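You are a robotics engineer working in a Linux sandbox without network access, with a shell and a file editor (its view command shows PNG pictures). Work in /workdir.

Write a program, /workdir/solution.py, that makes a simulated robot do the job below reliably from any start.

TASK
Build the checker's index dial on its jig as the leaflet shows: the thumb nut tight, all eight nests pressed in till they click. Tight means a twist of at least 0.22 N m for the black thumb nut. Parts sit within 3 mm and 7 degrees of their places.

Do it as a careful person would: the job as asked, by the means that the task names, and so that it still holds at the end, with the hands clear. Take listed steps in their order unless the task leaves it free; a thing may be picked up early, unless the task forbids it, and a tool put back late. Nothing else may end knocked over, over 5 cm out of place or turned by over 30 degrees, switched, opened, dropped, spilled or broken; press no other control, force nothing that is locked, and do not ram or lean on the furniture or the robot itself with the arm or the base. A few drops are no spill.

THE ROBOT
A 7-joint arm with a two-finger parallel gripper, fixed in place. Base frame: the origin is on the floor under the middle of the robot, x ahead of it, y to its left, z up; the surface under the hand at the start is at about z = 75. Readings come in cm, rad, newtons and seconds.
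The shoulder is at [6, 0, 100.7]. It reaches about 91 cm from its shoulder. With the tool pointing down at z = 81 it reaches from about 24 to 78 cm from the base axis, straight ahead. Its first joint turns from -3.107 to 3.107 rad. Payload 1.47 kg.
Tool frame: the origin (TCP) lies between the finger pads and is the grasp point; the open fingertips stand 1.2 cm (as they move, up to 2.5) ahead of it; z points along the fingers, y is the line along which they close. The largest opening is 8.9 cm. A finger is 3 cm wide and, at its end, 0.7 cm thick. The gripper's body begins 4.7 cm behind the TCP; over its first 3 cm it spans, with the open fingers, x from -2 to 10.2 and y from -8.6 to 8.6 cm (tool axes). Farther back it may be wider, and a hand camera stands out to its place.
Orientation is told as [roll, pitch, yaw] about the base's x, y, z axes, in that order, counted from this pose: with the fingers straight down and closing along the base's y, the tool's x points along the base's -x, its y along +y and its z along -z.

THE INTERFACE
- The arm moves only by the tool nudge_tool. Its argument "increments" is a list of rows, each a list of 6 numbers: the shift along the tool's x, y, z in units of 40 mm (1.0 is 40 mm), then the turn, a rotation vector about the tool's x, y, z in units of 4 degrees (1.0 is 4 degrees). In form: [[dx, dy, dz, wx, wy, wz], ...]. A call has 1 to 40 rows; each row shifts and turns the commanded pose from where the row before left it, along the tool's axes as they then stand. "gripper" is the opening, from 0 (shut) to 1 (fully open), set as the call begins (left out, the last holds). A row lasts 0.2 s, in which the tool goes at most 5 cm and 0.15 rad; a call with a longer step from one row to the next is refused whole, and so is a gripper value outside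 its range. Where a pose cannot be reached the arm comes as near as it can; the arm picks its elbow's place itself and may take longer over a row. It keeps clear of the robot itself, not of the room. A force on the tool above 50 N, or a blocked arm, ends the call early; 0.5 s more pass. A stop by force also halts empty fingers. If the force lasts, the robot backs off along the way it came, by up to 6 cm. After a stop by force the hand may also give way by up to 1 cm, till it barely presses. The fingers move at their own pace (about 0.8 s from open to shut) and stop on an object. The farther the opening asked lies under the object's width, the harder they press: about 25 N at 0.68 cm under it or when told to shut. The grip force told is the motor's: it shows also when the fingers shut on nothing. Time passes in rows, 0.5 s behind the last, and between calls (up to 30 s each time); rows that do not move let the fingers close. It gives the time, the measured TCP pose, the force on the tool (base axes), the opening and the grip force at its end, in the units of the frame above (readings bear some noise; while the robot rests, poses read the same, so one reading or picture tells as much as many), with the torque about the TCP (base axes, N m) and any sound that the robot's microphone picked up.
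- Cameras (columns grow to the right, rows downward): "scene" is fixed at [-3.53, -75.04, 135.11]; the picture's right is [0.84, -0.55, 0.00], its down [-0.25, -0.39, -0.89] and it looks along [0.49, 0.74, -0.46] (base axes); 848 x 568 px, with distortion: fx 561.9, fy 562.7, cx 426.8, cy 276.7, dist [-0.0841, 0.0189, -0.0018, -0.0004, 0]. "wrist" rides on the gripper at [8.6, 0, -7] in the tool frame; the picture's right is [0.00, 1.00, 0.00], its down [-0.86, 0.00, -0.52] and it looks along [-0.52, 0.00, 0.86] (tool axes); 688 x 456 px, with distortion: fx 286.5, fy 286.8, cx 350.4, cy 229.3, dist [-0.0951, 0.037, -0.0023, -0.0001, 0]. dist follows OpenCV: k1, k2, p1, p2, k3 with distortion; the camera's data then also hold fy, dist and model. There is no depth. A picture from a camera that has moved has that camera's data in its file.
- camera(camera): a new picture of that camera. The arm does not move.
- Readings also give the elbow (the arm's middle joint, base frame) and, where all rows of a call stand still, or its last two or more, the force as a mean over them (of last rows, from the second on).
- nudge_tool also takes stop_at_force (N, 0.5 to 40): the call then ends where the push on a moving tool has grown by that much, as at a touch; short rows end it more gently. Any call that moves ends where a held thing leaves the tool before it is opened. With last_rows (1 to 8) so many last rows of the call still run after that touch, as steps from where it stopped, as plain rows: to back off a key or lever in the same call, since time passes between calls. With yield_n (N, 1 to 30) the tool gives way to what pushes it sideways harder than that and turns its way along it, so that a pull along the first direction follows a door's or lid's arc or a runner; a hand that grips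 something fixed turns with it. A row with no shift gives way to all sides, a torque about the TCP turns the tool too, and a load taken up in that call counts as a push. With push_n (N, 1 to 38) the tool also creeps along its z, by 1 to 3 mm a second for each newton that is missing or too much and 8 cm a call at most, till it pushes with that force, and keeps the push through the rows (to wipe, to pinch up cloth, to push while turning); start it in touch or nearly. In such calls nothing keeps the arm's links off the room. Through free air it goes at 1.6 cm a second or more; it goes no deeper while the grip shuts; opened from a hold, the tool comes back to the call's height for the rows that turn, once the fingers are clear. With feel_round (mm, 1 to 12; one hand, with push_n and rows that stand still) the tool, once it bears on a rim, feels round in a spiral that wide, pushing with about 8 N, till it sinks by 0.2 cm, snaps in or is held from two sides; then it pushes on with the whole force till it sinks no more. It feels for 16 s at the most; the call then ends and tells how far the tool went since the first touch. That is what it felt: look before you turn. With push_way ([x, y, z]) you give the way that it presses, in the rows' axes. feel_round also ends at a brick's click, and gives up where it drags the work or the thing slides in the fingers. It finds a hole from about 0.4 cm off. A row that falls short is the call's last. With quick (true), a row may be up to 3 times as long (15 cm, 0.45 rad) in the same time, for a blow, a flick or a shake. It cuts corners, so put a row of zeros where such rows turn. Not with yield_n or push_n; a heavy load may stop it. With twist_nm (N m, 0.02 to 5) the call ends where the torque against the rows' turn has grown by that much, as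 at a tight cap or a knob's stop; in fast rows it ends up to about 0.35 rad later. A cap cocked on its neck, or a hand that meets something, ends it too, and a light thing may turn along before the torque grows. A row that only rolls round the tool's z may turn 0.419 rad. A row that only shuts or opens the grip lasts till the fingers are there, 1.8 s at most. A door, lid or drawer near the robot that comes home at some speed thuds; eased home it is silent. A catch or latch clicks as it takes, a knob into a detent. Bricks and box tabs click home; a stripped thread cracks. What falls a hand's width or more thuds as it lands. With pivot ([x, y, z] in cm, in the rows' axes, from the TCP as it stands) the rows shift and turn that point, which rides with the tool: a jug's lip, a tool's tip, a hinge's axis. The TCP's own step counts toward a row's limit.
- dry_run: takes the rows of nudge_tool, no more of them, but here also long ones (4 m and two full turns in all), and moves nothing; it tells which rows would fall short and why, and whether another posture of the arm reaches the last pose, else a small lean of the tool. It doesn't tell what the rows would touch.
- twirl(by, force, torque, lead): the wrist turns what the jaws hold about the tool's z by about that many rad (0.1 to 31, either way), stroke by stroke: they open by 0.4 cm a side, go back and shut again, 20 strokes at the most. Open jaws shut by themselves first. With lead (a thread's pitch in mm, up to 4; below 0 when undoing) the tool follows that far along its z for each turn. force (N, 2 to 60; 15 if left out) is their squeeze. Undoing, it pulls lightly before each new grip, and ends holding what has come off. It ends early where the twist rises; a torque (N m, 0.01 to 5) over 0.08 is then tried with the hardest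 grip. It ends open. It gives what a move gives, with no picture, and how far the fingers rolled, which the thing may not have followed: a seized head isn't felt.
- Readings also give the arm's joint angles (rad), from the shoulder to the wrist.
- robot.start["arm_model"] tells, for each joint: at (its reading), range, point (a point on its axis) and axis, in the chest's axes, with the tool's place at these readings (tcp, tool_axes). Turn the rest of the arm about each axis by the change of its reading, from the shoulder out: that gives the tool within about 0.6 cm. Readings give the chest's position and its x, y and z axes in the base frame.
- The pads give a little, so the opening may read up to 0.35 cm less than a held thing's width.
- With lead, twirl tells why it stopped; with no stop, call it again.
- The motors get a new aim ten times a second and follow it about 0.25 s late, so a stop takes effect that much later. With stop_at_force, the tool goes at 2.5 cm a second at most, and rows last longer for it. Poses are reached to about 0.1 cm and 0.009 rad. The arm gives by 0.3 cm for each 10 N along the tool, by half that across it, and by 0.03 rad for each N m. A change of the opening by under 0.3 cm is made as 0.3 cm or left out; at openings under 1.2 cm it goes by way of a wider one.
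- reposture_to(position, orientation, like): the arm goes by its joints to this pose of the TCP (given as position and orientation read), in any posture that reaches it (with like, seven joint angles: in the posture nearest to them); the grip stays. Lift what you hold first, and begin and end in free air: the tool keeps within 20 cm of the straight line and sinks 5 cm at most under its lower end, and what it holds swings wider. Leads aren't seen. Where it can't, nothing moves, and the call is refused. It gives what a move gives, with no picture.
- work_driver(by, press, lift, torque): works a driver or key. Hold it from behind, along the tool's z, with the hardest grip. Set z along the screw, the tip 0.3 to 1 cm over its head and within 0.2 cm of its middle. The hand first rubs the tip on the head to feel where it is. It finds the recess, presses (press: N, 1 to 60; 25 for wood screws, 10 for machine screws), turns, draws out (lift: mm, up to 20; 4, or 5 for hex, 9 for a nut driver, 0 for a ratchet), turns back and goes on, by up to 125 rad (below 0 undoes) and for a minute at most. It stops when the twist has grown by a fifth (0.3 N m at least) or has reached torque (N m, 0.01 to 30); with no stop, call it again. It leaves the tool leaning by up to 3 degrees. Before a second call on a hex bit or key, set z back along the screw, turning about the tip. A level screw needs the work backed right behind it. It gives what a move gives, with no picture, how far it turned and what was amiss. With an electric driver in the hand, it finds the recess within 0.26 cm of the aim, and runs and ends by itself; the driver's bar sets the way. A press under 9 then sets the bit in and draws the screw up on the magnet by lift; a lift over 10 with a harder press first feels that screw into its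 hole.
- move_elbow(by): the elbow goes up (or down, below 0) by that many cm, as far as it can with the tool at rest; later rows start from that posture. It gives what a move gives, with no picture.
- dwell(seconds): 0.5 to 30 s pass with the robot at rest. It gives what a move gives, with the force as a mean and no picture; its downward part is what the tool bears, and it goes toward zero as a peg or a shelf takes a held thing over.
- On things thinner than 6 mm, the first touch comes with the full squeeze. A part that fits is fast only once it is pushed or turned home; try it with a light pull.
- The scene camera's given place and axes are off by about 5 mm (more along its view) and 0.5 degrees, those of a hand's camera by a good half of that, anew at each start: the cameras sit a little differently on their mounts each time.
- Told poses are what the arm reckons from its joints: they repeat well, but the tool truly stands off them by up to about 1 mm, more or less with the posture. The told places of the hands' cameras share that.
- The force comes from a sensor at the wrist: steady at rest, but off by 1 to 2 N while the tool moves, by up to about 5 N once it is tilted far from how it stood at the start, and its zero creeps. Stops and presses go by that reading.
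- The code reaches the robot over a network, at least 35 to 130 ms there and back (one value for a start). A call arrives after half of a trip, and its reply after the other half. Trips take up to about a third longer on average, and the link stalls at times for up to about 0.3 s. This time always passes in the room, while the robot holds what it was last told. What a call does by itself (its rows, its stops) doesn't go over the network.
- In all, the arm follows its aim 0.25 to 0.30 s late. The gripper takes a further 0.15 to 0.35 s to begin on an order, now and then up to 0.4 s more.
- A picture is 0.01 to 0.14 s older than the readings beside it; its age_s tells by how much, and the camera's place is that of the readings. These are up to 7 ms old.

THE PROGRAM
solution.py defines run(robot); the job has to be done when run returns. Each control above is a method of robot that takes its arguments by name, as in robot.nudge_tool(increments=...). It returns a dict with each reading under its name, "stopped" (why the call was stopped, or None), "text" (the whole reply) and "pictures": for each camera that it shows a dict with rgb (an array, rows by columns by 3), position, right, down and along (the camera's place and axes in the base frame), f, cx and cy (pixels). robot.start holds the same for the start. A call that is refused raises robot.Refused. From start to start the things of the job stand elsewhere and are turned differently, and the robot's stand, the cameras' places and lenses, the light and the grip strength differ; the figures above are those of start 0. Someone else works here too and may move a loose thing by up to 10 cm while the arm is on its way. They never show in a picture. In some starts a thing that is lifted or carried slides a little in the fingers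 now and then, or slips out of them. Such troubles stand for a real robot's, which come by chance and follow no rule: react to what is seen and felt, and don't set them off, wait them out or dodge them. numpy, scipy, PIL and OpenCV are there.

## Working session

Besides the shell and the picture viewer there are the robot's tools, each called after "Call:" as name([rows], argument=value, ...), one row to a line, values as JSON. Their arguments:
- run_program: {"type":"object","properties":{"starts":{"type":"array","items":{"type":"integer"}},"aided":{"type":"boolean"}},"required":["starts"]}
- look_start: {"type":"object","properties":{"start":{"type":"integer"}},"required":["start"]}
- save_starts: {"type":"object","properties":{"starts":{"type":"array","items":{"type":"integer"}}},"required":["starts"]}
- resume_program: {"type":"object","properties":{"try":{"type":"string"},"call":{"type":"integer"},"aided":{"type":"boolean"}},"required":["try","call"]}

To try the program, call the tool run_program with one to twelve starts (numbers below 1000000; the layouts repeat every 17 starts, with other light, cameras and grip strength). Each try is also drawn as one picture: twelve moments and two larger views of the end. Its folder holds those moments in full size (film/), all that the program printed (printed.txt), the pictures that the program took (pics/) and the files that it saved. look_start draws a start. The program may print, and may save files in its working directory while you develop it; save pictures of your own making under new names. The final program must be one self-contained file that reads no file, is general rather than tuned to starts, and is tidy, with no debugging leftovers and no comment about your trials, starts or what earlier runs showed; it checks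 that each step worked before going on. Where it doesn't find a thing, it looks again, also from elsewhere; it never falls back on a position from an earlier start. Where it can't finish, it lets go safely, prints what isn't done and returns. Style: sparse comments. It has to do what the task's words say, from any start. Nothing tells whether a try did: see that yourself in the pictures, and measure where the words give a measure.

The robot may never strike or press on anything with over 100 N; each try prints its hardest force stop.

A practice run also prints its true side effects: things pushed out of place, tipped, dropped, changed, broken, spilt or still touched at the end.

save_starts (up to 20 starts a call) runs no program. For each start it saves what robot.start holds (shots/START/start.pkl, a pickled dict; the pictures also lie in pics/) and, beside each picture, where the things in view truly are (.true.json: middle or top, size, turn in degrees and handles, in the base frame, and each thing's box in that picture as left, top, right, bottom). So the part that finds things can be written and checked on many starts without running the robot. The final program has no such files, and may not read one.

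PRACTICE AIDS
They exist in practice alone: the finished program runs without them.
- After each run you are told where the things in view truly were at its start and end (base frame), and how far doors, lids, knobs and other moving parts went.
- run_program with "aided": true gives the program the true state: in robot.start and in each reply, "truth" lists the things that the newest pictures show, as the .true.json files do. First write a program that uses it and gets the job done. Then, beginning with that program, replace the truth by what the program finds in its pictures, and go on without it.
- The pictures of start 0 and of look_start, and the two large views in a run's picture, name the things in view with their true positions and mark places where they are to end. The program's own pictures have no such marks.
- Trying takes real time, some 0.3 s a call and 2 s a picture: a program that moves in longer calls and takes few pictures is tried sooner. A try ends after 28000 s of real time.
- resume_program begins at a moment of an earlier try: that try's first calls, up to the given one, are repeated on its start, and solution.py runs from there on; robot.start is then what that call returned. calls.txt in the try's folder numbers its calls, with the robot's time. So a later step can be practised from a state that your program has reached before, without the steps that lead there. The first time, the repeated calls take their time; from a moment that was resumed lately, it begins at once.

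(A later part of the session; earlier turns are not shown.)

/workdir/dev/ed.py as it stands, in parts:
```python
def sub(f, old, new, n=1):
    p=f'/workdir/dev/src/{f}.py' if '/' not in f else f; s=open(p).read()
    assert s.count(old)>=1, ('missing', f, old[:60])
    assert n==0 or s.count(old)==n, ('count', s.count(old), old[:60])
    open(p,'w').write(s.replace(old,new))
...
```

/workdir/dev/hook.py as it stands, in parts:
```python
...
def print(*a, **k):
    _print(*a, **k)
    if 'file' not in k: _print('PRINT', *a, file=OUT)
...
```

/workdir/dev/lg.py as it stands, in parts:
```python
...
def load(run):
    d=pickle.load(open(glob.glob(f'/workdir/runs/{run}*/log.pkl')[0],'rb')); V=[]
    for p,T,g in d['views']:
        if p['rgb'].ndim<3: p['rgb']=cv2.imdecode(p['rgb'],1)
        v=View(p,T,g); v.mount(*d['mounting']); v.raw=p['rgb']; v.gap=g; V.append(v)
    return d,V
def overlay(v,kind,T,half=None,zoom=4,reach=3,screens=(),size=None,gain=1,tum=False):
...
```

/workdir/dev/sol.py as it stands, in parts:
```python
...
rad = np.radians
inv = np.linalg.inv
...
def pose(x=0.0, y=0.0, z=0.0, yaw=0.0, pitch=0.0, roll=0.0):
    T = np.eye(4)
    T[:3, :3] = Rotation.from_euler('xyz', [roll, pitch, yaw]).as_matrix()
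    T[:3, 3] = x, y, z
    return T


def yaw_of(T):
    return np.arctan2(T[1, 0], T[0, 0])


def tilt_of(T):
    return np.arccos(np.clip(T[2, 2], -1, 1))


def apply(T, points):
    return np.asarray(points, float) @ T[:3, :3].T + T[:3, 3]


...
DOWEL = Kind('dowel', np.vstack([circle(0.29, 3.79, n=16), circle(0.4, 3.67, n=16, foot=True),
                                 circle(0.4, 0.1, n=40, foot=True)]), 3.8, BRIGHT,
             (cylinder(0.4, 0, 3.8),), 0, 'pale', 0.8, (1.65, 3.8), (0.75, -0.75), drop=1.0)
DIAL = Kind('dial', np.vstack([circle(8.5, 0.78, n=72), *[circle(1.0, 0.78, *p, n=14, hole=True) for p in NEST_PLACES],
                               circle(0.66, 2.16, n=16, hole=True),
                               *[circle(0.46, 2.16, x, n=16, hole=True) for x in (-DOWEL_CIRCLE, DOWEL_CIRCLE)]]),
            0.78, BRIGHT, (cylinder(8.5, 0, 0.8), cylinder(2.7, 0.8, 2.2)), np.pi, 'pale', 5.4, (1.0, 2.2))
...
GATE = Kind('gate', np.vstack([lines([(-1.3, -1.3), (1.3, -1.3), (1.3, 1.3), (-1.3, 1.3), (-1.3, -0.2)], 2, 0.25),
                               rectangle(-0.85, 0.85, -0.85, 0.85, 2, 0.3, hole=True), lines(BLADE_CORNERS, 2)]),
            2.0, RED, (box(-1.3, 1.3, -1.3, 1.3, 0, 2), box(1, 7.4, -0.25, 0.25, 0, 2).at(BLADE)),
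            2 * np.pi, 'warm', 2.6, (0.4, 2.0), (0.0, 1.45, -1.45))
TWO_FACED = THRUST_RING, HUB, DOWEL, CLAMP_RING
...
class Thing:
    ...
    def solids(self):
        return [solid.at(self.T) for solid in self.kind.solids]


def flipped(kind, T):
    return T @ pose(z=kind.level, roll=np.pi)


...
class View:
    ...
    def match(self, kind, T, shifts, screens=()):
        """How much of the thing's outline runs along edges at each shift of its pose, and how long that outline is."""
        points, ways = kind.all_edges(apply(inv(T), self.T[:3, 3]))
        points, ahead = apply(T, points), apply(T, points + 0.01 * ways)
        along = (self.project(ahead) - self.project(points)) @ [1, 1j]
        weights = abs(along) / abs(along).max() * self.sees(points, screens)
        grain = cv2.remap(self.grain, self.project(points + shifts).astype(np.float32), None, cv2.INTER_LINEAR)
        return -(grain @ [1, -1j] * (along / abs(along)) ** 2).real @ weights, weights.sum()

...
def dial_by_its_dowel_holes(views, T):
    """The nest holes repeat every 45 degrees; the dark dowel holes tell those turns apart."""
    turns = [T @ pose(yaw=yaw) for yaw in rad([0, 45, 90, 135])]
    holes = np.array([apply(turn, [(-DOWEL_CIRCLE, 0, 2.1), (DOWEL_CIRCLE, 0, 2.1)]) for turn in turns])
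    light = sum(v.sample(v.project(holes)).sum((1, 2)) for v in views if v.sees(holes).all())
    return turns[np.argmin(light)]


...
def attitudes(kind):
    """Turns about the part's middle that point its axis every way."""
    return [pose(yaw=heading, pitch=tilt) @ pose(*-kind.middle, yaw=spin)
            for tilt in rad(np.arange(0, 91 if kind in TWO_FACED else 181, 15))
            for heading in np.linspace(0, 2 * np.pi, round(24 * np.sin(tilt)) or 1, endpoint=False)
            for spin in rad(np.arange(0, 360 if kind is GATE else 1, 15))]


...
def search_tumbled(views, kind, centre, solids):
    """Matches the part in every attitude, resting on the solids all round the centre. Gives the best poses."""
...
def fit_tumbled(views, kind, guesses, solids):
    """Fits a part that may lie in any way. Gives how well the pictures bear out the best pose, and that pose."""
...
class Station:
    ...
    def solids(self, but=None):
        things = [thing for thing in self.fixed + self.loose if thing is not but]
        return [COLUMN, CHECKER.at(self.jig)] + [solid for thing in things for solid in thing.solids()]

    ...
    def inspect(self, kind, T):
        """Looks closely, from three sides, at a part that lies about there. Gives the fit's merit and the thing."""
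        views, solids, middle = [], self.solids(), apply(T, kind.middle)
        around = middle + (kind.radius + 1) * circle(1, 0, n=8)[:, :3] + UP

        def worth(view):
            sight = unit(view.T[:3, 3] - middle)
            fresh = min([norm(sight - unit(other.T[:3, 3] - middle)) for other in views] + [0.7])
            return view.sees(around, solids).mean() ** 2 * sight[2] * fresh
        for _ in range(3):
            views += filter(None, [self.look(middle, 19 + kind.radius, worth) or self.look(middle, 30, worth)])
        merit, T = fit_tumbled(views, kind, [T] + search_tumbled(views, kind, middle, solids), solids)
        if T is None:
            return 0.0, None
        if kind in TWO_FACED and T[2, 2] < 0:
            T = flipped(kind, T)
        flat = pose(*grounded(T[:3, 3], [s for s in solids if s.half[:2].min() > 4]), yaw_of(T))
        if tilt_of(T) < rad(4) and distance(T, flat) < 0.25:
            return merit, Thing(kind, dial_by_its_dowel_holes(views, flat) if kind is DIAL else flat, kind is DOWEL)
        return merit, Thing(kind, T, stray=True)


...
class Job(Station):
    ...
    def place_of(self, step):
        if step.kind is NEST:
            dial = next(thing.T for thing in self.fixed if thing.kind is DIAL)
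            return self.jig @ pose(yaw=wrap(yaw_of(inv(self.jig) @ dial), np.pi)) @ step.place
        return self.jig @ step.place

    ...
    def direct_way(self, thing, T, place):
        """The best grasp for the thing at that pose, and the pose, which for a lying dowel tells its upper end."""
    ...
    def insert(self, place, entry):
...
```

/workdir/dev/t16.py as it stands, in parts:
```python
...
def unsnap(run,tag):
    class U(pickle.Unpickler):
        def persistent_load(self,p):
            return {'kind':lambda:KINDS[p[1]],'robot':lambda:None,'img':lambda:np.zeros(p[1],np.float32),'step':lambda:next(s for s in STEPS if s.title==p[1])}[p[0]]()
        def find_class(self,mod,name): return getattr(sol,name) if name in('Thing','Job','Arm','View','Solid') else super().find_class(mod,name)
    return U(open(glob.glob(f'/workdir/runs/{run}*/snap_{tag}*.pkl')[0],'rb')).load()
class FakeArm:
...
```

```bash
cd /workdir && cat dev/hook.py dev/dropbuild.sh dev/build.sh dev/tr.sh dev/tr2.sh dev/lg.py dev/t16.py dev/ed.py dev/t24.py; ls dev runs
```

```text
# ---- dev hook
import pickle as _pk, time as _time, sys as _sys
np.set_printoptions(precision=2, suppress=True, linewidth=190)
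JOINTS, LOG, FITS, OUT = [], [], [], open('trace.txt', 'w', buffering=1)
def tr(*a): print(*a, file=OUT)
_vinit = View.__init__
def _vi(self, picture, tool, opening):
    _vinit(self, picture, tool, opening); self.n = len(LOG); LOG.append((dict(picture), tool.copy(), opening))
View.__init__ = _vi
def _save(job):
    small = [({k: (cv2.imencode('.png', v)[1] if k == 'rgb' else v) for k, v in p.items()}, T, g) for p, T, g in LOG]
    _pk.dump(dict(views=small, mounting=job.arm.mounting, jig=job.jig, fixed=[(t.kind.name, t.T) for t in job.fixed], fits=FITS, joints=JOINTS, truth=TRUTH), open('log.pkl', 'wb'))
_fit = fit
def fit(views, kind, guess, spread, *a, **k):
    T, share = _fit(views, kind, guess, spread, *a, **k)
    who = _sys._getframe(1).f_code.co_name
    if who == '<genexpr>': who = _sys._getframe(2).f_code.co_name
    if who != 'refine': FITS.append((who, [v.n for v in views], kind.name, guess, T, share))
    ax = np.eye(3)
    if who not in ('identify', 'pose_in_hand', 'refine'): tr(f'   fit {who} #{views[-1].n} {kind.name} {share:.2f}', (T[:3, 3] - guess[:3, 3]) @ ax, np.degrees(Rotation.from_matrix(T[:3, :3] @ guess[:3, :3].T).as_rotvec() @ ax).round(1))
    return T, share
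_note = Arm.note
def _n(self, reply):
    _note(self, reply)
    JOINTS.append((reply['t'], *reply['joint angles'], *self.state, *reply['ft_force'], self.gap))
    if reply.get('heard') or (reply['stopped'] and 'changed by as much' not in reply['stopped']): tr('   !', reply['t'], reply.get('heard'), (reply['stopped'] or '')[:60], reply.get('the tool went since the first touch', ''), reply.get('fingers rolled', ''), 'gap', self.gap)
Arm.note = _n
def _wrap(cls, name, before=None, after=None):
    f = getattr(cls, name)
    def g(self, *a, **k):
        if before: before(self, *a)
        r = f(self, *a, **k)
        if after: after(self, r, *a)
        return r
    setattr(cls, name, g)
def truth(job, *names):
    for t in job.arm.robot.camera(camera='scene').get('truth') or []:
        if any(n in t['name'] for n in names): yield t
TRUTH = {}
def _pic(self):
    reply = self.robot.camera(camera='wrist')
    self.view = View(reply['pictures']['wrist'], self.tool, self.gap); self.view.mount(*self.mounting)
    TRUTH[self.view.n] = reply.get('truth')
    return self.view
Arm.picture = _pic
_pih = pose_in_hand
def pose_in_hand(view, kind, believed):
    T, share = _pih(view, kind, believed); ax = view.tool[:3, :3]
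    FITS.append(('check_grip', [view.n], kind.name, believed, T, share))
    mid = apply(T, [0, 0, max(s.T[2, 3] + s.half[2] for s in kind.solids) / 2])
    tt = min(TRUTH.get(view.n) or [], key=lambda t: norm(t['centre'] - mid), default=None)
    tr(f'   hand #{view.n} {share:.2f}', ('SLID' if distance(T, believed) > 0.2 else 'kept') + f" {(T - believed)[:3, 3] @ ax} {np.degrees(Rotation.from_matrix(T[:3, :3] @ believed[:3, :3].T).as_rotvec() @ ax).round(1)}", '' if tt is None else f"err {(tt['centre'] - mid) @ ax} tilt {tt['tilt']}")
    return T, share
def _rel(job): return (inv(job.jig) @ job.arm.tool @ job.held.T)[:3, 3] if job.held else None
JOB = []
_wrap(Job, '__init__', after=lambda j, r, *a: JOB.append(j))
_wrap(Job, 'mount', before=lambda j, s: (tr(f'== {s.title} t={j.arm.reply["t"]}'), snap(j, f'{len(STEPS) - len(j.left)}_{j.arm.reply["t"]:.0f}')))
_wrap(Job, 'pick', before=lambda j, t, s: tr('  pick', (inv(j.jig) @ t.T)[:3, 3], 'turn', np.degrees([s[3] - azimuth(s), s[4]]).round()), after=lambda j, r, *a: tr('  held', j.held and j.held.T[:3, 3], j.arm.gap))
_wrap(Arm, 'press', before=lambda a, p: tr('  caught', _rel(JOB[0])), after=lambda a, r, p: tr('  felt', p, _rel(JOB[0]) if JOB[0].held else round(a.state[2] - 84.9, 2), a.reply['ft_force']))
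_wrap(Job, 'touch', after=lambda j, r, *a: tr(f'  touch {r:.2f}'))
_wrap(Arm, 'screw', before=lambda a, *k: tr('  screw', _rel(JOB[0])), after=lambda a, *k: tr('  screwed', _rel(JOB[0]), a.reply['ft_force']))
_wrap(Job, 'release', before=lambda j: tr('  release', _rel(j), j.arm.reply['ft_force']))
_wrap(Job, 'put_back', before=lambda j: tr('  PUT BACK', j.arm.reply['t'], _rel(j), j.arm.gap))
_wrap(Job, 'shift', before=lambda j, t, s, spot: tr('  SHIFT to', (inv(j.jig) @ spot)[:3, 3], 'tilt', np.degrees([tilt_of(t.T), tilt_of(spot)]).round()))
def _insp(j, r, kind, T):
    m, t = r
    tt = t and min((x for k in range(len(LOG) - 3, len(LOG)) for x in TRUTH.get(k) or []), key=lambda x: norm(x['centre'] - t.middle), default=None)
    tr(f'  INSPECT #{len(LOG) - 3} {kind.name} {m:.2f}', t and (apply(inv(j.jig), t.middle), round(np.degrees(tilt_of(t.T))), t.stray), tt and (tt['name'], tt['centre'] - t.middle, tt['tilt']))
_wrap(Station, 'inspect', after=_insp)
_wrap(Job, 'recover', before=lambda j, s: snap(j, f'r{len(STEPS) - len(j.left)}_{j.arm.reply["t"]:.0f}'))
_wrap(Job, 'take', before=lambda j, t, p: t.stray and snap(j, f't{len(STEPS) - len(j.left)}_{j.arm.reply["t"]:.0f}'))
_wrap(Station, 'find_jig', after=lambda j, r: tr('jig', j.jig[:2, 3], np.degrees(yaw_of(j.jig)).round(1), j.arm.mounting[0] * [1, 1, 1, 57, 57, 57], [(inv(j.jig) @ t.T)[:2, 3] for t in j.fixed[1:3]]))
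_wrap(Station, 'survey', after=lambda j, r, *a: tr('survey', len(LOG), [(t.kind.name[:5], *map(float, t.T[:2, 3].round(1))) for t in j.loose]))
_KINDS = {k.name: k for k in list(globals().values()) if isinstance(k, Kind)}
class _P(_pk.Pickler):
    def persistent_id(self, o):
        if isinstance(o, Kind): return ('kind', o.name)
        if isinstance(o, Step): return ('step', o.title)
        if type(o).__name__ == 'Robot': return ('robot',)
        if isinstance(o, np.ndarray) and o.ndim == 3 and o.size > 1e5: return ('img', o.shape)
def snap(job, tag):
    m = type(_sys)('solmod'); m.__dict__.update(globals()); _sys.modules[Job.__module__] = m
    with open(f'snap_{tag}.pkl', 'wb') as f: _P(f).dump(job)
def unsnap(robot, run, tag):
    class U(_pk.Unpickler):
        def persistent_load(self, p):
            return {'kind': lambda: _KINDS[p[1]], 'robot': lambda: robot, 'img': lambda: np.zeros(p[1], np.float32), 'step': lambda: next(s for s in STEPS if s.title == p[1])}[p[0]]()
        def find_class(self, mod, name): return globals()[name] if name in ('Thing', 'Job', 'Arm', 'View', 'Solid') else super().find_class(mod, name)
    job = U(open(__import__('glob').glob(f'/workdir/runs/{run}*/snap_{tag}*.pkl')[0], 'rb')).load(); JOB.append(job)
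    job.arm.model = _pk.load(open('/workdir/shots/0/start.pkl', 'rb'))['arm_model']
    return job
_print = print
def print(*a, **k):
    _print(*a, **k)
    if 'file' not in k: _print('PRINT', *a, file=OUT)
_run = run
def run(robot):
    try: _run(robot)
    finally: _save(JOB[0])
#!/bin/bash
cd /workdir; dev/build.sh dev; sed "s/__DROPS__/[$1]/; s/__LAST__/$2/g" dev/drop_some.py >> solution.py; python -m py_compile solution.py
#!/bin/bash
cd /workdir; cat dev/src/*.py > dev/sol.py; cp dev/sol.py solution.py
[ "$1" = dev ] && cat dev/hook.py >> solution.py
python -m py_compile solution.py
#!/bin/bash
# short view of traces: only the unusual lines
for d in /workdir/runs/$1*; do echo "#### $(basename $d) $(tail -1 $d/calls.txt)"; awk '/^==/{h=$0;next} /SLID|DROP|PRINT|PUT BACK|SHIFT|INSPECT|hand #[0-9]+ 0\.[0-5]|confirm.* 0\.[0-5][0-9] \[|limit|left|blocked|thud|crack/{if(h)print h;h="";print substr($0,1,170)}' $d/trace.txt; grep -i -A8 traceback $d/printed.txt; done
#!/bin/bash
for d in /workdir/runs/$1*; do echo "### $(basename $d)"; grep -E "DROP|PRINT|INSPECT|SHIFT|SLID|blocked|limit" $d/trace.txt | sed 's/array//g; s/  */ /g' | cut -c1-150;  grep -i -A8 traceback $d/printed.txt; done
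import sys,glob,pickle,json,time; sys.path.insert(0,'/workdir/dev')
from sol import *
from mont import mont
np.set_printoptions(precision=3,suppress=True,linewidth=190)
def load(run):
    d=pickle.load(open(glob.glob(f'/workdir/runs/{run}*/log.pkl')[0],'rb')); V=[]
    for p,T,g in d['views']:
        if p['rgb'].ndim<3: p['rgb']=cv2.imdecode(p['rgb'],1)
        v=View(p,T,g); v.mount(*d['mounting']); v.raw=p['rgb']; v.gap=g; V.append(v)
    return d,V
def overlay(v,kind,T,half=None,zoom=4,reach=3,screens=(),size=None,gain=1,tum=False):
    P=v.project(apply(T,kind.outline[:,:3])); c=(P.min(0)+P.max(0))/2
    half=half or (P.max(0)-P.min(0)).max()/2+12
    if size: zoom=size/2/half
    M=np.array([[zoom,0,zoom*(half-c[0])],[0,zoom,zoom*(half-c[1])]]); n=int(2*half*zoom)
    im=cv2.warpAffine(np.clip(255*(v.raw[...,::-1]/255.)**(1/gain),0,255).astype(np.uint8),M,(n,n),flags=cv2.INTER_CUBIC)
    pts,at,ac,good=v.trace(kind.all_edges if tum else kind.edges,T,reach,screens); P=v.project(apply(T,pts)); shown=range(len(P))
    f=lambda p:tuple((16*(M@np.r_[p,1])).round().astype(int))
    for i,a,g in zip(shown,at,good):
        cv2.circle(im,f(P[i]),24,(0,255,0),-1,cv2.LINE_AA,4)
        if g: cv2.circle(im,f(a),20,(0,0,255),-1,cv2.LINE_AA,4)
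    return im
from lg import *
import sol, pickle
KINDS={k.name:k for k in vars(sol).values() if isinstance(k,Kind)}
def unsnap(run,tag):
    class U(pickle.Unpickler):
        def persistent_load(self,p):
            return {'kind':lambda:KINDS[p[1]],'robot':lambda:None,'img':lambda:np.zeros(p[1],np.float32),'step':lambda:next(s for s in STEPS if s.title==p[1])}[p[0]]()
        def find_class(self,mod,name): return getattr(sol,name) if name in('Thing','Job','Arm','View','Solid') else super().find_class(mod,name)
    return U(open(glob.glob(f'/workdir/runs/{run}*/snap_{tag}*.pkl')[0],'rb')).load()
class FakeArm:
    def __init__(s,a): s.__dict__.update(a.__dict__)
    def grip(s,g): s.gap=g
    def move(s,goal,*a,**k): s.aim=s.state=goal.copy(); s.tool=tool_pose(goal); print('  move',goal); return True
    glide=move
    def straighten(s): pass
    def picture(s): s.view=s.view.moved(s.tool); return s.view
if __name__=='__main__':
    j=unsnap('015_start20','2_'); j.arm=FakeArm(j.arm); j.trail=deque(maxlen=6); print(j.arm.aim)
    r=sol.route
    def rt(a,b,t,p,so):
        try: return r(a,b,t,p,so)
        except Trouble: print('FAIL',a,b,gaps(np.array([a,b]),p,so).round(1), np.degrees([a[3]-azimuth(a),b[3]-azimuth(b)]),norm(b[:2]-SHOULDER[:2])); raise
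    sol.route=rt
    j.survey({})
def sub(f, old, new, n=1):
    p=f'/workdir/dev/src/{f}.py' if '/' not in f else f; s=open(p).read()
    assert s.count(old)>=1, ('missing', f, old[:60])
    assert n==0 or s.count(old)==n, ('count', s.count(old), old[:60])
    open(p,'w').write(s.replace(old,new))
def between(f, a, b, new):
    p=f'/workdir/dev/src/{f}.py' if '/' not in f else f; s=open(p).read()
    i=s.index(a); j=s.index(b,i) if b else len(s)
    open(p,'w').write(s[:i]+new+s[j:])
from t23 import *
run=sys.argv[1]
d,V=load(run); st=known(d,V,SURV[run][0]); ks=list(SURV[run][0])+list(range(SURV[run][0][-1]+4,SURV[run][0][-1]+10,2))
views=[V[k] for k in ks]
TT={t['name']+str(np.round(t['centre'])):t for k in range(SURV[run][0][0],len(V)) for t in d['truth'][k] or []}
solids=[s for t in st.fixed+st.loose for s in t.solids()]
for name in sys.argv[2:]:
    kind=K[name]; t0=time.time()
    pts=grounded(plane_grid(st.jig,(-45,49,-20,28),0,0.4),solids)+0.5*UP
    mids=suspects(views,kind,pts,solids)
    print(name,len(mids),f'{time.time()-t0:.1f}s',[ (t['centre'],t['tilt']) for t in TT.values() if name in t['name'] and 'block' not in t['name'] and 'tray' not in t['name']])
    res=[]
    for m in mids:
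        T,share=fit_tumbled(views,kind,m,solids); c=apply(T,kind.middle)
        t=min(TT.values(),key=lambda t:norm(t['centre']-c))
        res.append((share,apply(inv(st.jig),c).round(1),np.degrees(tilt_of(T)).round(),sum(v.sees(m[None],solids)[0] for v in views),t['name'],norm(t['centre']-c).round(1)))
    for r in sorted(res,key=lambda r:-r[0])[:4]: print('   %.2f'%r[0],*r[1:])
    print(f'   {time.time()-t0:.1f}s')
dev:
ALL.pkl
J.pkl
a.png
base.py
build.sh
cam.py
drop_all.py
drop_some.py
dropbuild.sh
ed.py
hook.py
kin.py
lg.py
m1.png
m2.png
mont.py
o.png
res.pkl
sol.py
src
src_before_strays
t1.py
t10.py
t11.py
t12.py
t13.py
t14.py
t15.py
t16.py
t17.py
t18.py
t19.py
t2.py
t20.py
t21.py
t22.py
t23.py
t24.py
t25.py
t26.py
t27.py
t28.py
t3.py
t4.py
t5.py
t6.py
t7.py
t8.py
t9.py
tr.sh
tr2.sh
x3.npy

runs:
002_start1
003_start3
004_start3
005_start0
005_start1
005_start2
005_start3
005_start4
005_start5
005_start6
005_start7
005_start8
006_start10
006_start11
006_start12
006_start13
006_start14
006_start15
006_start16
006_start9
007_start16
008_start9
009_start9
010_start9
011_start9
012_start9
013_start9
014_start9
015_start17
015_start19
015_start20
015_start21
016_start17
016_start18
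016_start20
016_start22
016_start23
016_start24
016_start25
016_start27
017_start17
017_start18
017_start24
017_start25
017_start26
017_start27
017_start28
017_start29
017_start30
017_start31
017_start32
017_start33
018_start24
019_start31
020_start0
021_start17
022_start17
023_start17
024_start17
024_start24
024_start27
024_start31
025_start22
025_start25
025_start30
026_start22
026_start25
026_start30
026_start9
027_start25
027_start9
```

```bash
cd /workdir && cat dev/drop_some.py; cat dev/t28.py; dev/tr2.sh 027; ls runs/027_start25 runs/027_start9 | grep snap
```

```text
DROPS = __DROPS__
_hover = Job.hover
def hover(self, place, least=CARRY):
    n = len(STEPS) - len(self.left)
    if least == CARRY and n in DROPS:
        DROPS.remove(n); arm = self.arm
        rng = np.random.default_rng(int(self.jig[0, 3] * 1000) + n)
        way = self.way_to(above(self.goal_for(place), max(least - place[2, 3], HOVER)))
        k = rng.integers(len(way)); self.follow(way[:k])
        a, b, f = arm.aim.copy(), way[k], rng.uniform(0.0, 0.95)
        arm.glide(a + f * (b - a))
        tr('  DROP at', _rel(self))
        arm.move(arm.aim + 0.05 * (b - a), 1, gripper=min((self.held.kind.width + 1.5) / 8.9, 1)); self.held = None
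        raise Trouble('dropped on purpose')
    return _hover(self, place, least)
Job.hover = hover
_mount = Job.mount
def mount(self, step):
    if len(STEPS) - len(self.left) >= __LAST__: raise GiveUp('end of test')
    _mount(self, step)
Job.mount = mount
from t16 import *
rng=np.random.default_rng(1)
j=unsnap('024_start17','2_'); j.arm=FakeArm(j.arm); place=j.place_of(j.left[0])
print([(t.kind.name[:5],apply(inv(j.jig),t.middle).round(1)[:2]) for t in j.loose+j.fixed if t.kind is not NEST])
n=0
for k in range(60):
    t=Thing(DOWEL,j.jig@pose(rng.uniform(-20,30),rng.uniform(-12,10),0.4,rng.uniform(0,6.3),np.pi/2),True)
    t.T[2,3]=grounded(t.middle,j.solids())[2]+.4
    if min(s.gap(apply(t.T,[[0,0,0],[0,0,1.9],[0,0,3.8]])).min() for s in j.solids())<.39 or t.T[2,3]>77: continue
    n+=1
    (c,s,tg),T=j.direct_way(t,t.T,place)
    if c==np.inf:
        try: r=j.way_closer(t,place); print('closer',end=' ')
        except Trouble as e: print('\nFAIL',apply(inv(j.jig)@t.T,[[0,0,0],[0,0,3.8]]).round(1).tolist(), min(awkwardness([t.T@g],2,j.solids())[0][0] for b,g in lying_grasps(t)))
    else: print('direct',end=' ')
### 027_start25
 DROP at [-12.66 6.41 7.91]
PRINT thrust ring on the spindle: dropped on purpose
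 INSPECT #34 thrust ring 0.76 (([-11.74, 6.01, 0.5 ]), 0, False) ('bronze thrust ring', ([-0.02, -0.01, 0. ]), 0)
 DROP at [-7.89 -2.94 11.6 ]
PRINT hub on the key: dropped on purpose
 INSPECT #61 hub 0.69 (([-0.84, -5.95, 2.14]), 20, True) ('dial hub', ([-0.03, -0.04, -0.04]), 159)
 DROP at [18.61 4.23 9.05]
PRINT dowel 1 in the hub: dropped on purpose
 INSPECT #83 dowel 0.45 (([14.42, 4.33, 1.29]), 60, True) ('steel dowel', ([-0. , 0.02, -0.09]), 63)
 INSPECT #86 dowel 0.00 None None
 INSPECT #89 dowel 0.00 None None
 INSPECT #92 dowel 0.00 None None
 INSPECT #95 dowel 0.20 (([-21.11, -10.55, 2.26]), 53, True) ('index dial', ([ 2.99, -0.56, -1.16]), 0)
 DROP at [-10.21 -3.51 13.67]
PRINT dial on the dowels: dropped on purpose
 INSPECT #121 dial 0.84 (([-11.54, -4.04, 1.28]), 174, True) ('index dial', ([-0.08, 0.07, 0.72]), 6)
PRINT dial on the dowels: there is no room for the hand
 INSPECT #143 dial 0.83 (([-11.54, -4.05, 1.3 ]), 174, True) ('index dial', ([-0.07, 0.07, 0.7 ]), 6)
PRINT dial on the dowels: there is no room for the hand
 INSPECT #164 dial 0.84 (([-11.55, -4.02, 1.33]), 174, True) ('index dial', ([-0.09, 0.04, 0.67]), 6)
PRINT dial on the dowels: there is no room for the hand
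 INSPECT #185 dial 0.83 (([-11.56, -4.04, 1.29]), 174, True) ('index dial', ([-0.07, 0.05, 0.71]), 6)
PRINT dial on the dowels: there is no room for the hand
 INSPECT #205 dial 0.84 (([-11.55, -4.05, 1.31]), 174, True) ('index dial', ([-0.07, 0.06, 0.69]), 6)
PRINT dial on the dowels: there is no room for the hand
 INSPECT #228 dial 0.84 (([-11.55, -4.09, 1.25]), 174, True) ('index dial', ([-0.03, 0.09, 0.75]), 6)
PRINT dial on the dowels: there is no room for the hand
 INSPECT #249 dial 0.84 (([-11.56, -4.02, 1.34]), 174, True) ('index dial', ([-0.08, 0.03, 0.66]), 6)
PRINT dial on the dowels: there is no room for the hand
PRINT Stopping: dial on the dowels failed again and again
PRINT Not done: dial on the dowels; clamp ring on the dial; thumb nut tight; nest 1 clicked in; nest 2 clicked in; nest 3 clicked in; nest 4 clicked i
### 027_start9
 DROP at [2.58 8.08 7.8 ]
PRINT thrust ring on the spindle: dropped on purpose
 INSPECT #32 thrust ring 0.75 (([2.61, 8.05, 0.5 ]), 0, False) ('bronze thrust ring', ([0.04, 0.06, 0. ]), 0)
 DROP at [-10.32 -4.36 11.27]
PRINT hub on the key: dropped on purpose
 INSPECT #59 hub 0.75 (([-9.06, -3.45, 1.8 ]), 13, True) ('dial hub', ([ 0.01, 0.06, -0. ]), 12)
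 DROP at [ 7.7 3.29 10.59]
PRINT dowel 1 in the hub: dropped on purpose
 INSPECT #79 dowel 0.51 (([6.73, 3. , 3.1 ]), 0, True) ('steel dowel', ([-0. , 0.07, 0. ]), 0)
 INSPECT #82 dowel 0.00 None None
 INSPECT #85 dowel 0.00 None None
 INSPECT #88 dowel 0.00 (([-14.82, 1.22, 1.35]), 58, True) ('black thumb nut', ([ 6.73, 1.22, -0.25]), 0)
 INSPECT #91 dowel 0.23 (([-19.61, -9.68, 2.13]), 59, True) ('index dial', ([ 2.62, -1.49, -1.03]), 0)
 DROP at [-4.43 -4.21 14.37]
PRINT dial on the dowels: dropped on purpose
 INSPECT #118 dial 0.79 (([-7.28, -7.9 , 3.13]), 162, True) ('index dial', ([-0.23, 0.24, 0.67]), 19)
PRINT dial on the dowels: there is no room for the hand
 INSPECT #138 dial 0.79 (([-7.27, -7.9 , 3.12]), 162, True) ('index dial', ([-0.23, 0.25, 0.68]), 19)
PRINT dial on the dowels: there is no room for the hand
 INSPECT #159 dial 0.79 (([-7.28, -7.9 , 3.11]), 162, True) ('index dial', ([-0.23, 0.24, 0.69]), 19)
PRINT dial on the dowels: there is no room for the hand
 INSPECT #180 dial 0.76 (([-7.28, -7.92, 3.09]), 161, True) ('index dial', ([-0.21, 0.24, 0.71]), 19)
PRINT dial on the dowels: there is no room for the hand
 INSPECT #201 dial 0.76 (([-7.27, -7.93, 3.09]), 161, True) ('index dial', ([-0.2 , 0.25, 0.71]), 19)
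PRINT dial on the dowels: there is no room for the hand
 INSPECT #222 dial 0.79 (([-7.27, -7.9 , 3.12]), 161, True) ('index dial', ([-0.23, 0.25, 0.68]), 19)
PRINT dial on the dowels: there is no room for the hand
Traceback (most recent call last):
  File "solution.py", line 1640, in run
    try: _run(robot)
         ~~~~^^^^^^^
  File "solution.py", line 1529, in run
snap_0_106.pkl
snap_0_337.pkl
snap_1_377.pkl
snap_1_570.pkl
snap_2_620.pkl
snap_2_959.pkl
snap_3_1016.pkl
snap_4_1090.pkl
snap_4_1288.pkl
snap_4_1511.pkl
snap_4_1730.pkl
snap_4_1928.pkl
snap_4_2134.pkl
snap_4_2366.pkl
snap_4_2568.pkl
snap_r0_160.pkl
snap_r1_395.pkl
snap_r2_646.pkl
snap_r4_1115.pkl
snap_r4_1288.pkl
snap_r4_1511.pkl
snap_r4_1730.pkl
snap_r4_1928.pkl
snap_r4_2134.pkl
snap_r4_2366.pkl
snap_t1_570.pkl
snap_t2_959.pkl
snap_t4_1288.pkl
snap_t4_1511.pkl
snap_t4_1730.pkl
snap_t4_1928.pkl
snap_t4_2134.pkl
snap_t4_2366.pkl
snap_t4_2568.pkl
snap_0_296.pkl
snap_0_65.pkl
snap_1_336.pkl
snap_1_570.pkl
snap_2_619.pkl
snap_2_889.pkl
snap_3_939.pkl
snap_4_1000.pkl
snap_4_1207.pkl
snap_4_1417.pkl
snap_4_1624.pkl
snap_4_1838.pkl
snap_4_2046.pkl
snap_4_2257.pkl
snap_r0_122.pkl
snap_r1_374.pkl
snap_r2_642.pkl
snap_r4_1022.pkl
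snap_r4_1207.pkl
snap_r4_1417.pkl
snap_r4_1624.pkl
snap_r4_1838.pkl
snap_r4_2046.pkl
snap_r4_2257.pkl
snap_t1_570.pkl
snap_t2_889.pkl
snap_t4_1207.pkl
snap_t4_1417.pkl
snap_t4_1624.pkl
snap_t4_1838.pkl
snap_t4_2046.pkl
snap_t4_2257.pkl
```

```bash
cd /workdir && cat > /tmp/e1.py <<'EOF'
import sys; sys.path.insert(0,'/workdir/dev')
from ed import *
sub('c_vision', '''    """Turns about the part's middle that point its axis every way."""
    return [pose(yaw=heading, pitch=tilt) @ pose(*-kind.middle, yaw=spin)
            for tilt in rad(np.arange(0, 91 if kind in TWO_FACED else 181, 15))
''', '''    """Turns about the part's middle that point its axis every way it may come to rest."""
    steepest = 45 if kind is DIAL else 90 if kind in TWO_FACED else 180
    return [pose(yaw=heading, pitch=tilt) @ pose(*-kind.middle, yaw=spin)
            for tilt in rad(np.arange(0, steepest + 1, 15))
''')
sub('c_vision', '''        points, ahead = apply(T, points), apply(T, points + 0.01 * ways)
        along =''', '''        if not len(points):
            return np.zeros(len(shifts)), 0.0
        points, ahead = apply(T, points), apply(T, points + 0.01 * ways)
        along =''')
sub('c_vision', '''            for spin in rad(np.arange(0, 360 if kind is GATE else 1, 15))]''',
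 '''            for spin in rad(np.arange(0, {GATE: 360, DIAL: 45}.get(kind, 1), 15))]''')
sub('f_station', '''            T = flipped(kind, T)
        flat =''', '''            T = flipped(kind, T)
        if kind is DIAL:
            T = dial_by_its_dowel_holes(views, T)
        flat =''')
sub('f_station', '''            return merit, Thing(kind, dial_by_its_dowel_holes(views, flat) if kind is DIAL else flat, kind is DOWEL)''',
 '''            return merit, Thing(kind, flat, stray=kind is DOWEL)''')
EOF
python /tmp/e1.py && dev/build.sh dev && cat > dev/t29.py <<'EOF'
from t16 import *
for run,tag,n in (('027_start25','t4_1288',121),('027_start9','t4_1207',118)):
    d,V=load(run); j=unsnap(run,tag); j.arm=FakeArm(j.arm)
    dial=next(t for t in j.loose if t.kind is DIAL); j.loose.remove(dial)
    views=V[n:n+3]; solids=j.solids(); t0=time.time()
    m,T=fit_tumbled(views,DIAL,search_tumbled(views,DIAL,dial.middle,solids),solids)
    T2=dial_by_its_dowel_holes(views,T)
    tt=[t for k in range(n,n+3) for t in d['truth'][k] if t['name']=='index dial'][0]
    print(m,np.degrees(tilt_of(T)),np.degrees(yaw_of(inv(T)@T2)),apply(T,[0,0,1.1])-tt['centre'],tt,time.time()-t0)
    th=Thing(DIAL,T2,True); j.loose.append(th)
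    print(j.direct_way(th,T2,j.place_of(j.left[0]))[0][:2])
    cv2.imwrite(f'/workdir/dev/o{n}.png',np.hstack([overlay(v,DIAL,T2,size=450,tum=True) for v in views]))
EOF
cd dev && python t29.py
```

```text
0.8379310644946072 5.878379266047457 -5.75018353315017e-16 [ 0.034 -0.02  -0.05 ] {'name': 'index dial', 'centre': [17.7, 46.9, 77.0], 'size': [17.0, 17.0, 2.2], 'yaw': 135.0, 'tilt': 6, 'foot_top_z': [74.9, 79.0]} 9.885526418685913
(np.float64(3.6174843129501046), array([17.571, 47.026, 79.076,  5.501, -0.102,  0.006]))
0.7775511556079793 18.60053337470509 -6.5865695191148205e-16 [ 0.072 -0.086 -0.007] {'name': 'index dial', 'centre': [36.7, 6.5, 78.8], 'size': [17.0, 17.0, 2.2], 'yaw': -94.0, 'tilt': 19, 'foot_top_z': [73.9, 83.7]} 9.634369373321533
(np.float64(4.2073425850556525), array([36.279,  6.885, 80.818,  2.298,  0.324, -0.026]))
```

```bash
cd /workdir && dev/dropbuild.sh 4,5,6,8,15 99
```

```text
(no output)
```

Call:
run_program(starts=[9,25], aided=true)

```text
start 9: the program ran to its end; ended at 3723 s after 2172 calls; force stops 0; side effects: id nest0 on the floor; picture: runs/028_start9/film.png
truly, at the start (base frame, cm): bronze thrust ring middle [52.9, -3.5, 75.5], turned -93.0 degrees; dial hub middle [29.3, 34.9, 76.2], turned -23.0 degrees; index dial middle [37.8, 17.0, 76.1], turned -79.0 degrees; steel clamp ring middle [45.2, 33.5, 75.5], turned 3.0 degrees; steel dowel middle [52.4, -21.0, 77.4], turned -85.0 degrees; steel dowel middle [52.7, -25.4, 77.4], turned -85.0 degrees; yellow reject gate middle [51.7, -40.3, 76.0], turned 29.0 degrees; red nest middle [33.4, -24.8, 76.3], turned -86.0 degrees; red nest middle [33.8, -30.0, 76.3], turned -86.0 degrees; red nest middle [34.2, -35.2, 76.3], turned -86.0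 degrees; red nest middle [34.6, -40.4, 76.3], turned -86.0 degrees; red nest middle [38.8, -24.4, 76.3], turned -86.0 degrees; red nest middle [39.2, -29.6, 76.3], turned -86.0 degrees; red nest middle [39.6, -34.8, 76.3], turned -86.0 degrees; red nest middle [40.0, -40.0, 76.3], turned -86.0 degrees; black thumb nut middle [52.8, 15.0, 76.1], turned 75.0 degrees
truly, at the end (base frame, cm): index dial middle [44.8, -1.0, 81.5], turned -90.0 degrees; steel clamp ring middle [44.8, -1.0, 83.1], turned 7.0 degrees; yellow reject gate middle [43.7, -9.2, 83.7], turned -90.0 degrees; red nest middle [42.4, 4.9, 81.4], turned 4.0 degrees; red nest middle [38.9, -3.4, 81.4], turned -115.0 degrees; red nest middle [47.3, -6.9, 81.4], turned -64.0 degrees; red nest middle [50.7, -3.4, 81.4], turned -70.0 degrees; red nest middle [42.4, -6.9, 81.4], turned 111.0 degrees; red nest middle [38.9, 1.5, 81.4], turned -40.0 degrees; black thumb nut middle [44.8, -1.0, 84.7], turned -44.0 degrees; dowel holder middle [52.5, -23.2, 75.9], turned -85.0 degrees; leaflet middle [67.3, 3.3, 88.3], turned -89.0 degrees; nest tray middle [36.7, -32.4, 75.7], turned -86.0 degrees; optical thread checker cord middle [75.9, -16.8, 76.0]
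dial on the dowels: dropped on purpose
clamp ring on the dial: dropped on purpose
clamp ring on the dial: the fingers did not close on the part
thumb nut tight: the part is not in sight
thumb nut tight: dropped on purpose
nest 2 clicked in: dropped on purpose
nest 8 clicked in: the part is not in sight
nest 8 clicked in: the part is not in sight
nest 8 clicked in: the part is not in sight
gate on the post: dropped on purpose
The index dial is built.

start 25: the program ran to its end; ended at 2104 s after 1277 calls; force stops 0; side effects: none; picture: runs/028_start25/film.png
truly, at the start (base frame, cm): bronze thrust ring middle [23.5, 57.3, 75.5], turned -9.0 degrees; dial hub middle [-4.6, 56.6, 76.2], turned 98.0 degrees; index dial middle [9.4, 48.4, 76.1], turned 122.0 degrees; steel clamp ring middle [11.6, 68.2, 75.5], turned 17.0 degrees; steel dowel middle [52.1, 26.9, 77.4], turned -68.0 degrees; steel dowel middle [53.7, 22.9, 77.4], turned -68.0 degrees; yellow reject gate middle [50.1, 44.3, 76.0], turned -90.0 degrees; red nest middle [36.0, 16.0, 76.3], turned -42.0 degrees; red nest middle [39.9, 12.5, 76.3], turned -42.0 degrees; red nest middle [43.8, 9.0, 76.3], turned -42.0 degrees; red nest middle [47.6, 5.5, 76.3], turned -42.0 degrees; red nest middle [39.6, 20.0, 76.3], turned -42.0 degrees; red nest middle [43.5, 16.5, 76.3], turned -42.0 degrees; red nest middle [47.4, 13.0, 76.3], turned -42.0 degrees; red nest middle [51.2, 9.6, 76.3], turned -42.0 degrees; black thumb nut middle [3.5, 65.2, 76.1], turned 41.0 degrees
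truly, at the end (base frame, cm): bronze thrust ring middle [28.8, 41.6, 77.5], turned -9.0 degrees; index dial middle [28.9, 41.5, 81.5], turned 136.0 degrees; steel clamp ring middle [28.9, 41.6, 83.1], turned 45.0 degrees; yellow reject gate middle [50.1, 44.3, 76.0], turned -90.0 degrees; red nest middle [36.0, 16.0, 76.3], turned -42.0 degrees; red nest middle [39.9, 12.5, 76.3], turned -42.0 degrees; red nest middle [43.8, 9.0, 76.3], turned -42.0 degrees; red nest middle [47.6, 5.5, 76.3], turned -42.0 degrees; red nest middle [39.6, 20.0, 76.3], turned -42.0 degrees; red nest middle [43.5, 16.5, 76.3], turned -42.0 degrees; red nest middle [47.4, 13.0, 76.3], turned -42.0 degrees; red nest middle [51.2, 9.6, 76.3], turned -42.0 degrees; black thumb nut middle [20.9, 44.5, 76.3], turned 16.0 degrees; leaflet middle [34.5, 68.6, 88.3], turned -44.0 degrees
dial on the dowels: dropped on purpose
dial on the dowels: the part is not in sight
clamp ring on the dial: dropped on purpose
thumb nut tight: dropped on purpose
thumb nut tight: the part is not in sight
thumb nut tight: the part is not in sight
thumb nut tight: the part is not in sight
thumb nut tight: the part is not in sight
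thumb nut tight: the part is not in sight
thumb nut tight: the part is not in sight
thumb nut tight: the part is not in sight
Stopping: thumb nut tight failed again and again
Not done: thumb nut tight; nest 1 clicked in; nest 2 clicked in; nest 3 clicked in; nest 4 clicked in; nest 5 clicked in; nest 6 clicked in; nest 7 clicked in; nest 8 clicked in; gate on the post
```

```bash
cd /workdir; dev/tr2.sh 028; grep -n "==" runs/028_start9/trace.txt
```

```text
### 028_start25
 DROP at [-1.99 -0.52 13.4 ]
PRINT dial on the dowels: dropped on purpose
PRINT dial on the dowels: the part is not in sight
 INSPECT #64 dial 0.77 (([-1.59, 6.48, 5.38]), 36, True) ('index dial', ([0.23, 0.41, 0.52]), 36)
 DROP at [-2.18 0.51 14. ]
PRINT clamp ring on the dial: dropped on purpose
 INSPECT #88 clamp ring 0.66 (([-6.4 , 1.68, 6.7 ]), 0, False) ('steel clamp ring', ([ 0.02, 0.01, -0. ]), 180)
 DROP at [-9.88 -0.35 13.14]
PRINT thumb nut tight: dropped on purpose
PRINT thumb nut tight: the part is not in sight
PRINT thumb nut tight: the part is not in sight
 INSPECT #141 thumb nut 0.00 (([-8.85, -4.21, 4.26]), 102, True) ('black thumb nut', ([ 1.32, -0.35, -2.96]), 8)
PRINT thumb nut tight: the part is not in sight
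PRINT thumb nut tight: the part is not in sight
PRINT thumb nut tight: the part is not in sight
PRINT thumb nut tight: the part is not in sight
PRINT thumb nut tight: the part is not in sight
PRINT Stopping: thumb nut tight failed again and again
PRINT Not done: thumb nut tight; nest 1 clicked in; nest 2 clicked in; nest 3 clicked in; nest 4 clicked in; nest 5 clicked in; nest 6 clicked in; nes
### 028_start9
 DROP at [-15.37 -6.81 8.88]
PRINT dial on the dowels: dropped on purpose
 INSPECT #43 dial 0.84 (([-14.76, -6.67, 0.39]), 0, False) ('index dial', ([-0.07, -0.03, 0.71]), 0)
 DROP at [-27. 0.19 8.57]
PRINT clamp ring on the dial: dropped on purpose
 INSPECT #70 clamp ring 0.74 (([-25.58, 0.18, 0.5 ]), 0, False) ('steel clamp ring', ([-0.03, -0.04, 0. ]), 0)
PRINT clamp ring on the dial: the fingers did not close on the part
 INSPECT #94 clamp ring 0.73 (([-31.7 , 5.96, 0.5 ]), 0, False) ('steel clamp ring', ([-0.02, 0.05, 0. ]), 0)
PRINT thumb nut tight: the part is not in sight
 INSPECT #115 thumb nut 0.57 (([-16.06, 7.95, 1.1 ]), 0, False) ('black thumb nut', ([ 0.01, -0.01, 0. ]), 0)
 DROP at [-13.42 6.74 8.37]
PRINT thumb nut tight: dropped on purpose
 INSPECT #135 thumb nut 0.55 (([-19.85, 10.24, 1.19]), 179, True) ('black thumb nut', ([ 0.01, 0.01, -0.09]), 180)
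 SHIFT to [-19.54 4.74 2.39] tilt [179. 99.]
 INSPECT #138 thumb nut 0.40 (([-18.55, 4.93, 2.06]), 90, True) ('black thumb nut', ([ 0.03, 0. , -0.06]), 90)
 SHIFT to [-18.47 4.12 0.4 ] tilt [90. 20.]
 INSPECT #141 thumb nut 0.55 (([-18.81, 4.34, 1.1 ]), 0, False) ('black thumb nut', ([0.01, 0.04, 0. ]), 0)
 DROP at [14.11 -3.58 11.2 ]
PRINT nest 2 clicked in: dropped on purpose
 INSPECT #168 nest 0.00 None None
 INSPECT #171 nest 0.00 None None
 INSPECT #174 nest 0.00 None None
 INSPECT #177 nest 0.00 None None
 INSPECT #180 nest 0.00 None None
PRINT nest 8 clicked in: the part is not in sight
PRINT nest 8 clicked in: the part is not in sight
 INSPECT #235 nest 0.00 None None
 INSPECT #238 nest 0.00 None None
PRINT nest 8 clicked in: the part is not in sight
 INSPECT #256 nest 0.00 None None
 INSPECT #259 nest 0.00 None None
 INSPECT #262 nest 0.00 None None
 INSPECT #265 nest 0.47 (([-5.89, 2.42, 7.44]), 158, True) ('red nest', ([ 0.06, 0.06, -1.04]), 0)
 SHIFT to [-13.26 2.43 1.14] tilt [158. 78.]
 INSPECT #268 nest 0.50 (([-11.99, 3.35, 1.41]), 89, True) ('red nest', ([ 0.01, 0.06, -0.11]), 90)
 SHIFT to [-12.84 2.67 0.21] tilt [89. 9.]
 INSPECT #271 nest 0.66 (([-12.93, 2.64, 1. ]), 0, False) ('red nest', ([0.03, 0.01, 0. ]), 0)
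 DROP at [36.16 8.33 7.32]
PRINT gate on the post: dropped on purpose
 INSPECT #299 gate 0.74 (([34.03, 5.48, 1.63]), 90, True) ('yellow reject gate', ([ 1.25, -2.61, -0.33]), 90)
 SHIFT to [-20.36 -1.63 2.86] tilt [90. 60.]
 INSPECT #302 gate 0.69 (([-21.19, -2.37, 1.62]), 90, True) ('yellow reject gate', ([ 0.63, 2.85, -0.32]), 90)
 SHIFT to [-20.62 -2.08 2.85] tilt [90. 60.]
 INSPECT #305 gate 0.68 (([-21.97, -3.73, 1.61]), 90, True) ('yellow reject gate', ([ 1.38, 2.56, -0.31]), 90)
 SHIFT to [-21.2 -2.96 1.12] tilt [90. 20.]
 INSPECT #308 gate 0.73 (([-20.78, -2.64, 1. ]), 0, False) ('yellow reject gate', ([-1.9 , -2.24, 0. ]), 0)
PRINT The index dial is built.
3:== thrust ring on the spindle t=63.2
12:== hub on the key t=140.8
24:== dowel 1 in the hub t=191.0
32:== dowel 2 in the hub t=237.3
43:== dial on the dowels t=290.2
58:== dial on the dowels t=474.4
67:== clamp ring on the dial t=519.6
82:== clamp ring on the dial t=755.1
94:== clamp ring on the dial t=953.1
103:== thumb nut tight t=991.5
108:== thumb nut tight t=1160.9
120:== thumb nut tight t=1379.6
144:== nest 1 clicked in t=1684.5
160:== nest 2 clicked in t=1752.1
178:== nest 2 clicked in t=2029.9
195:== nest 3 clicked in t=2103.6
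212:== nest 4 clicked in t=2177.2
229:== nest 5 clicked in t=2236.5
246:== nest 6 clicked in t=2294.5
262:== nest 7 clicked in t=2367.2
279:== nest 8 clicked in t=2423.6
284:== nest 8 clicked in t=2546.0
291:== nest 8 clicked in t=2775.1
300:== nest 8 clicked in t=3042.6
328:== gate on the post t=3208.8
342:== gate on the post t=3422.9
```

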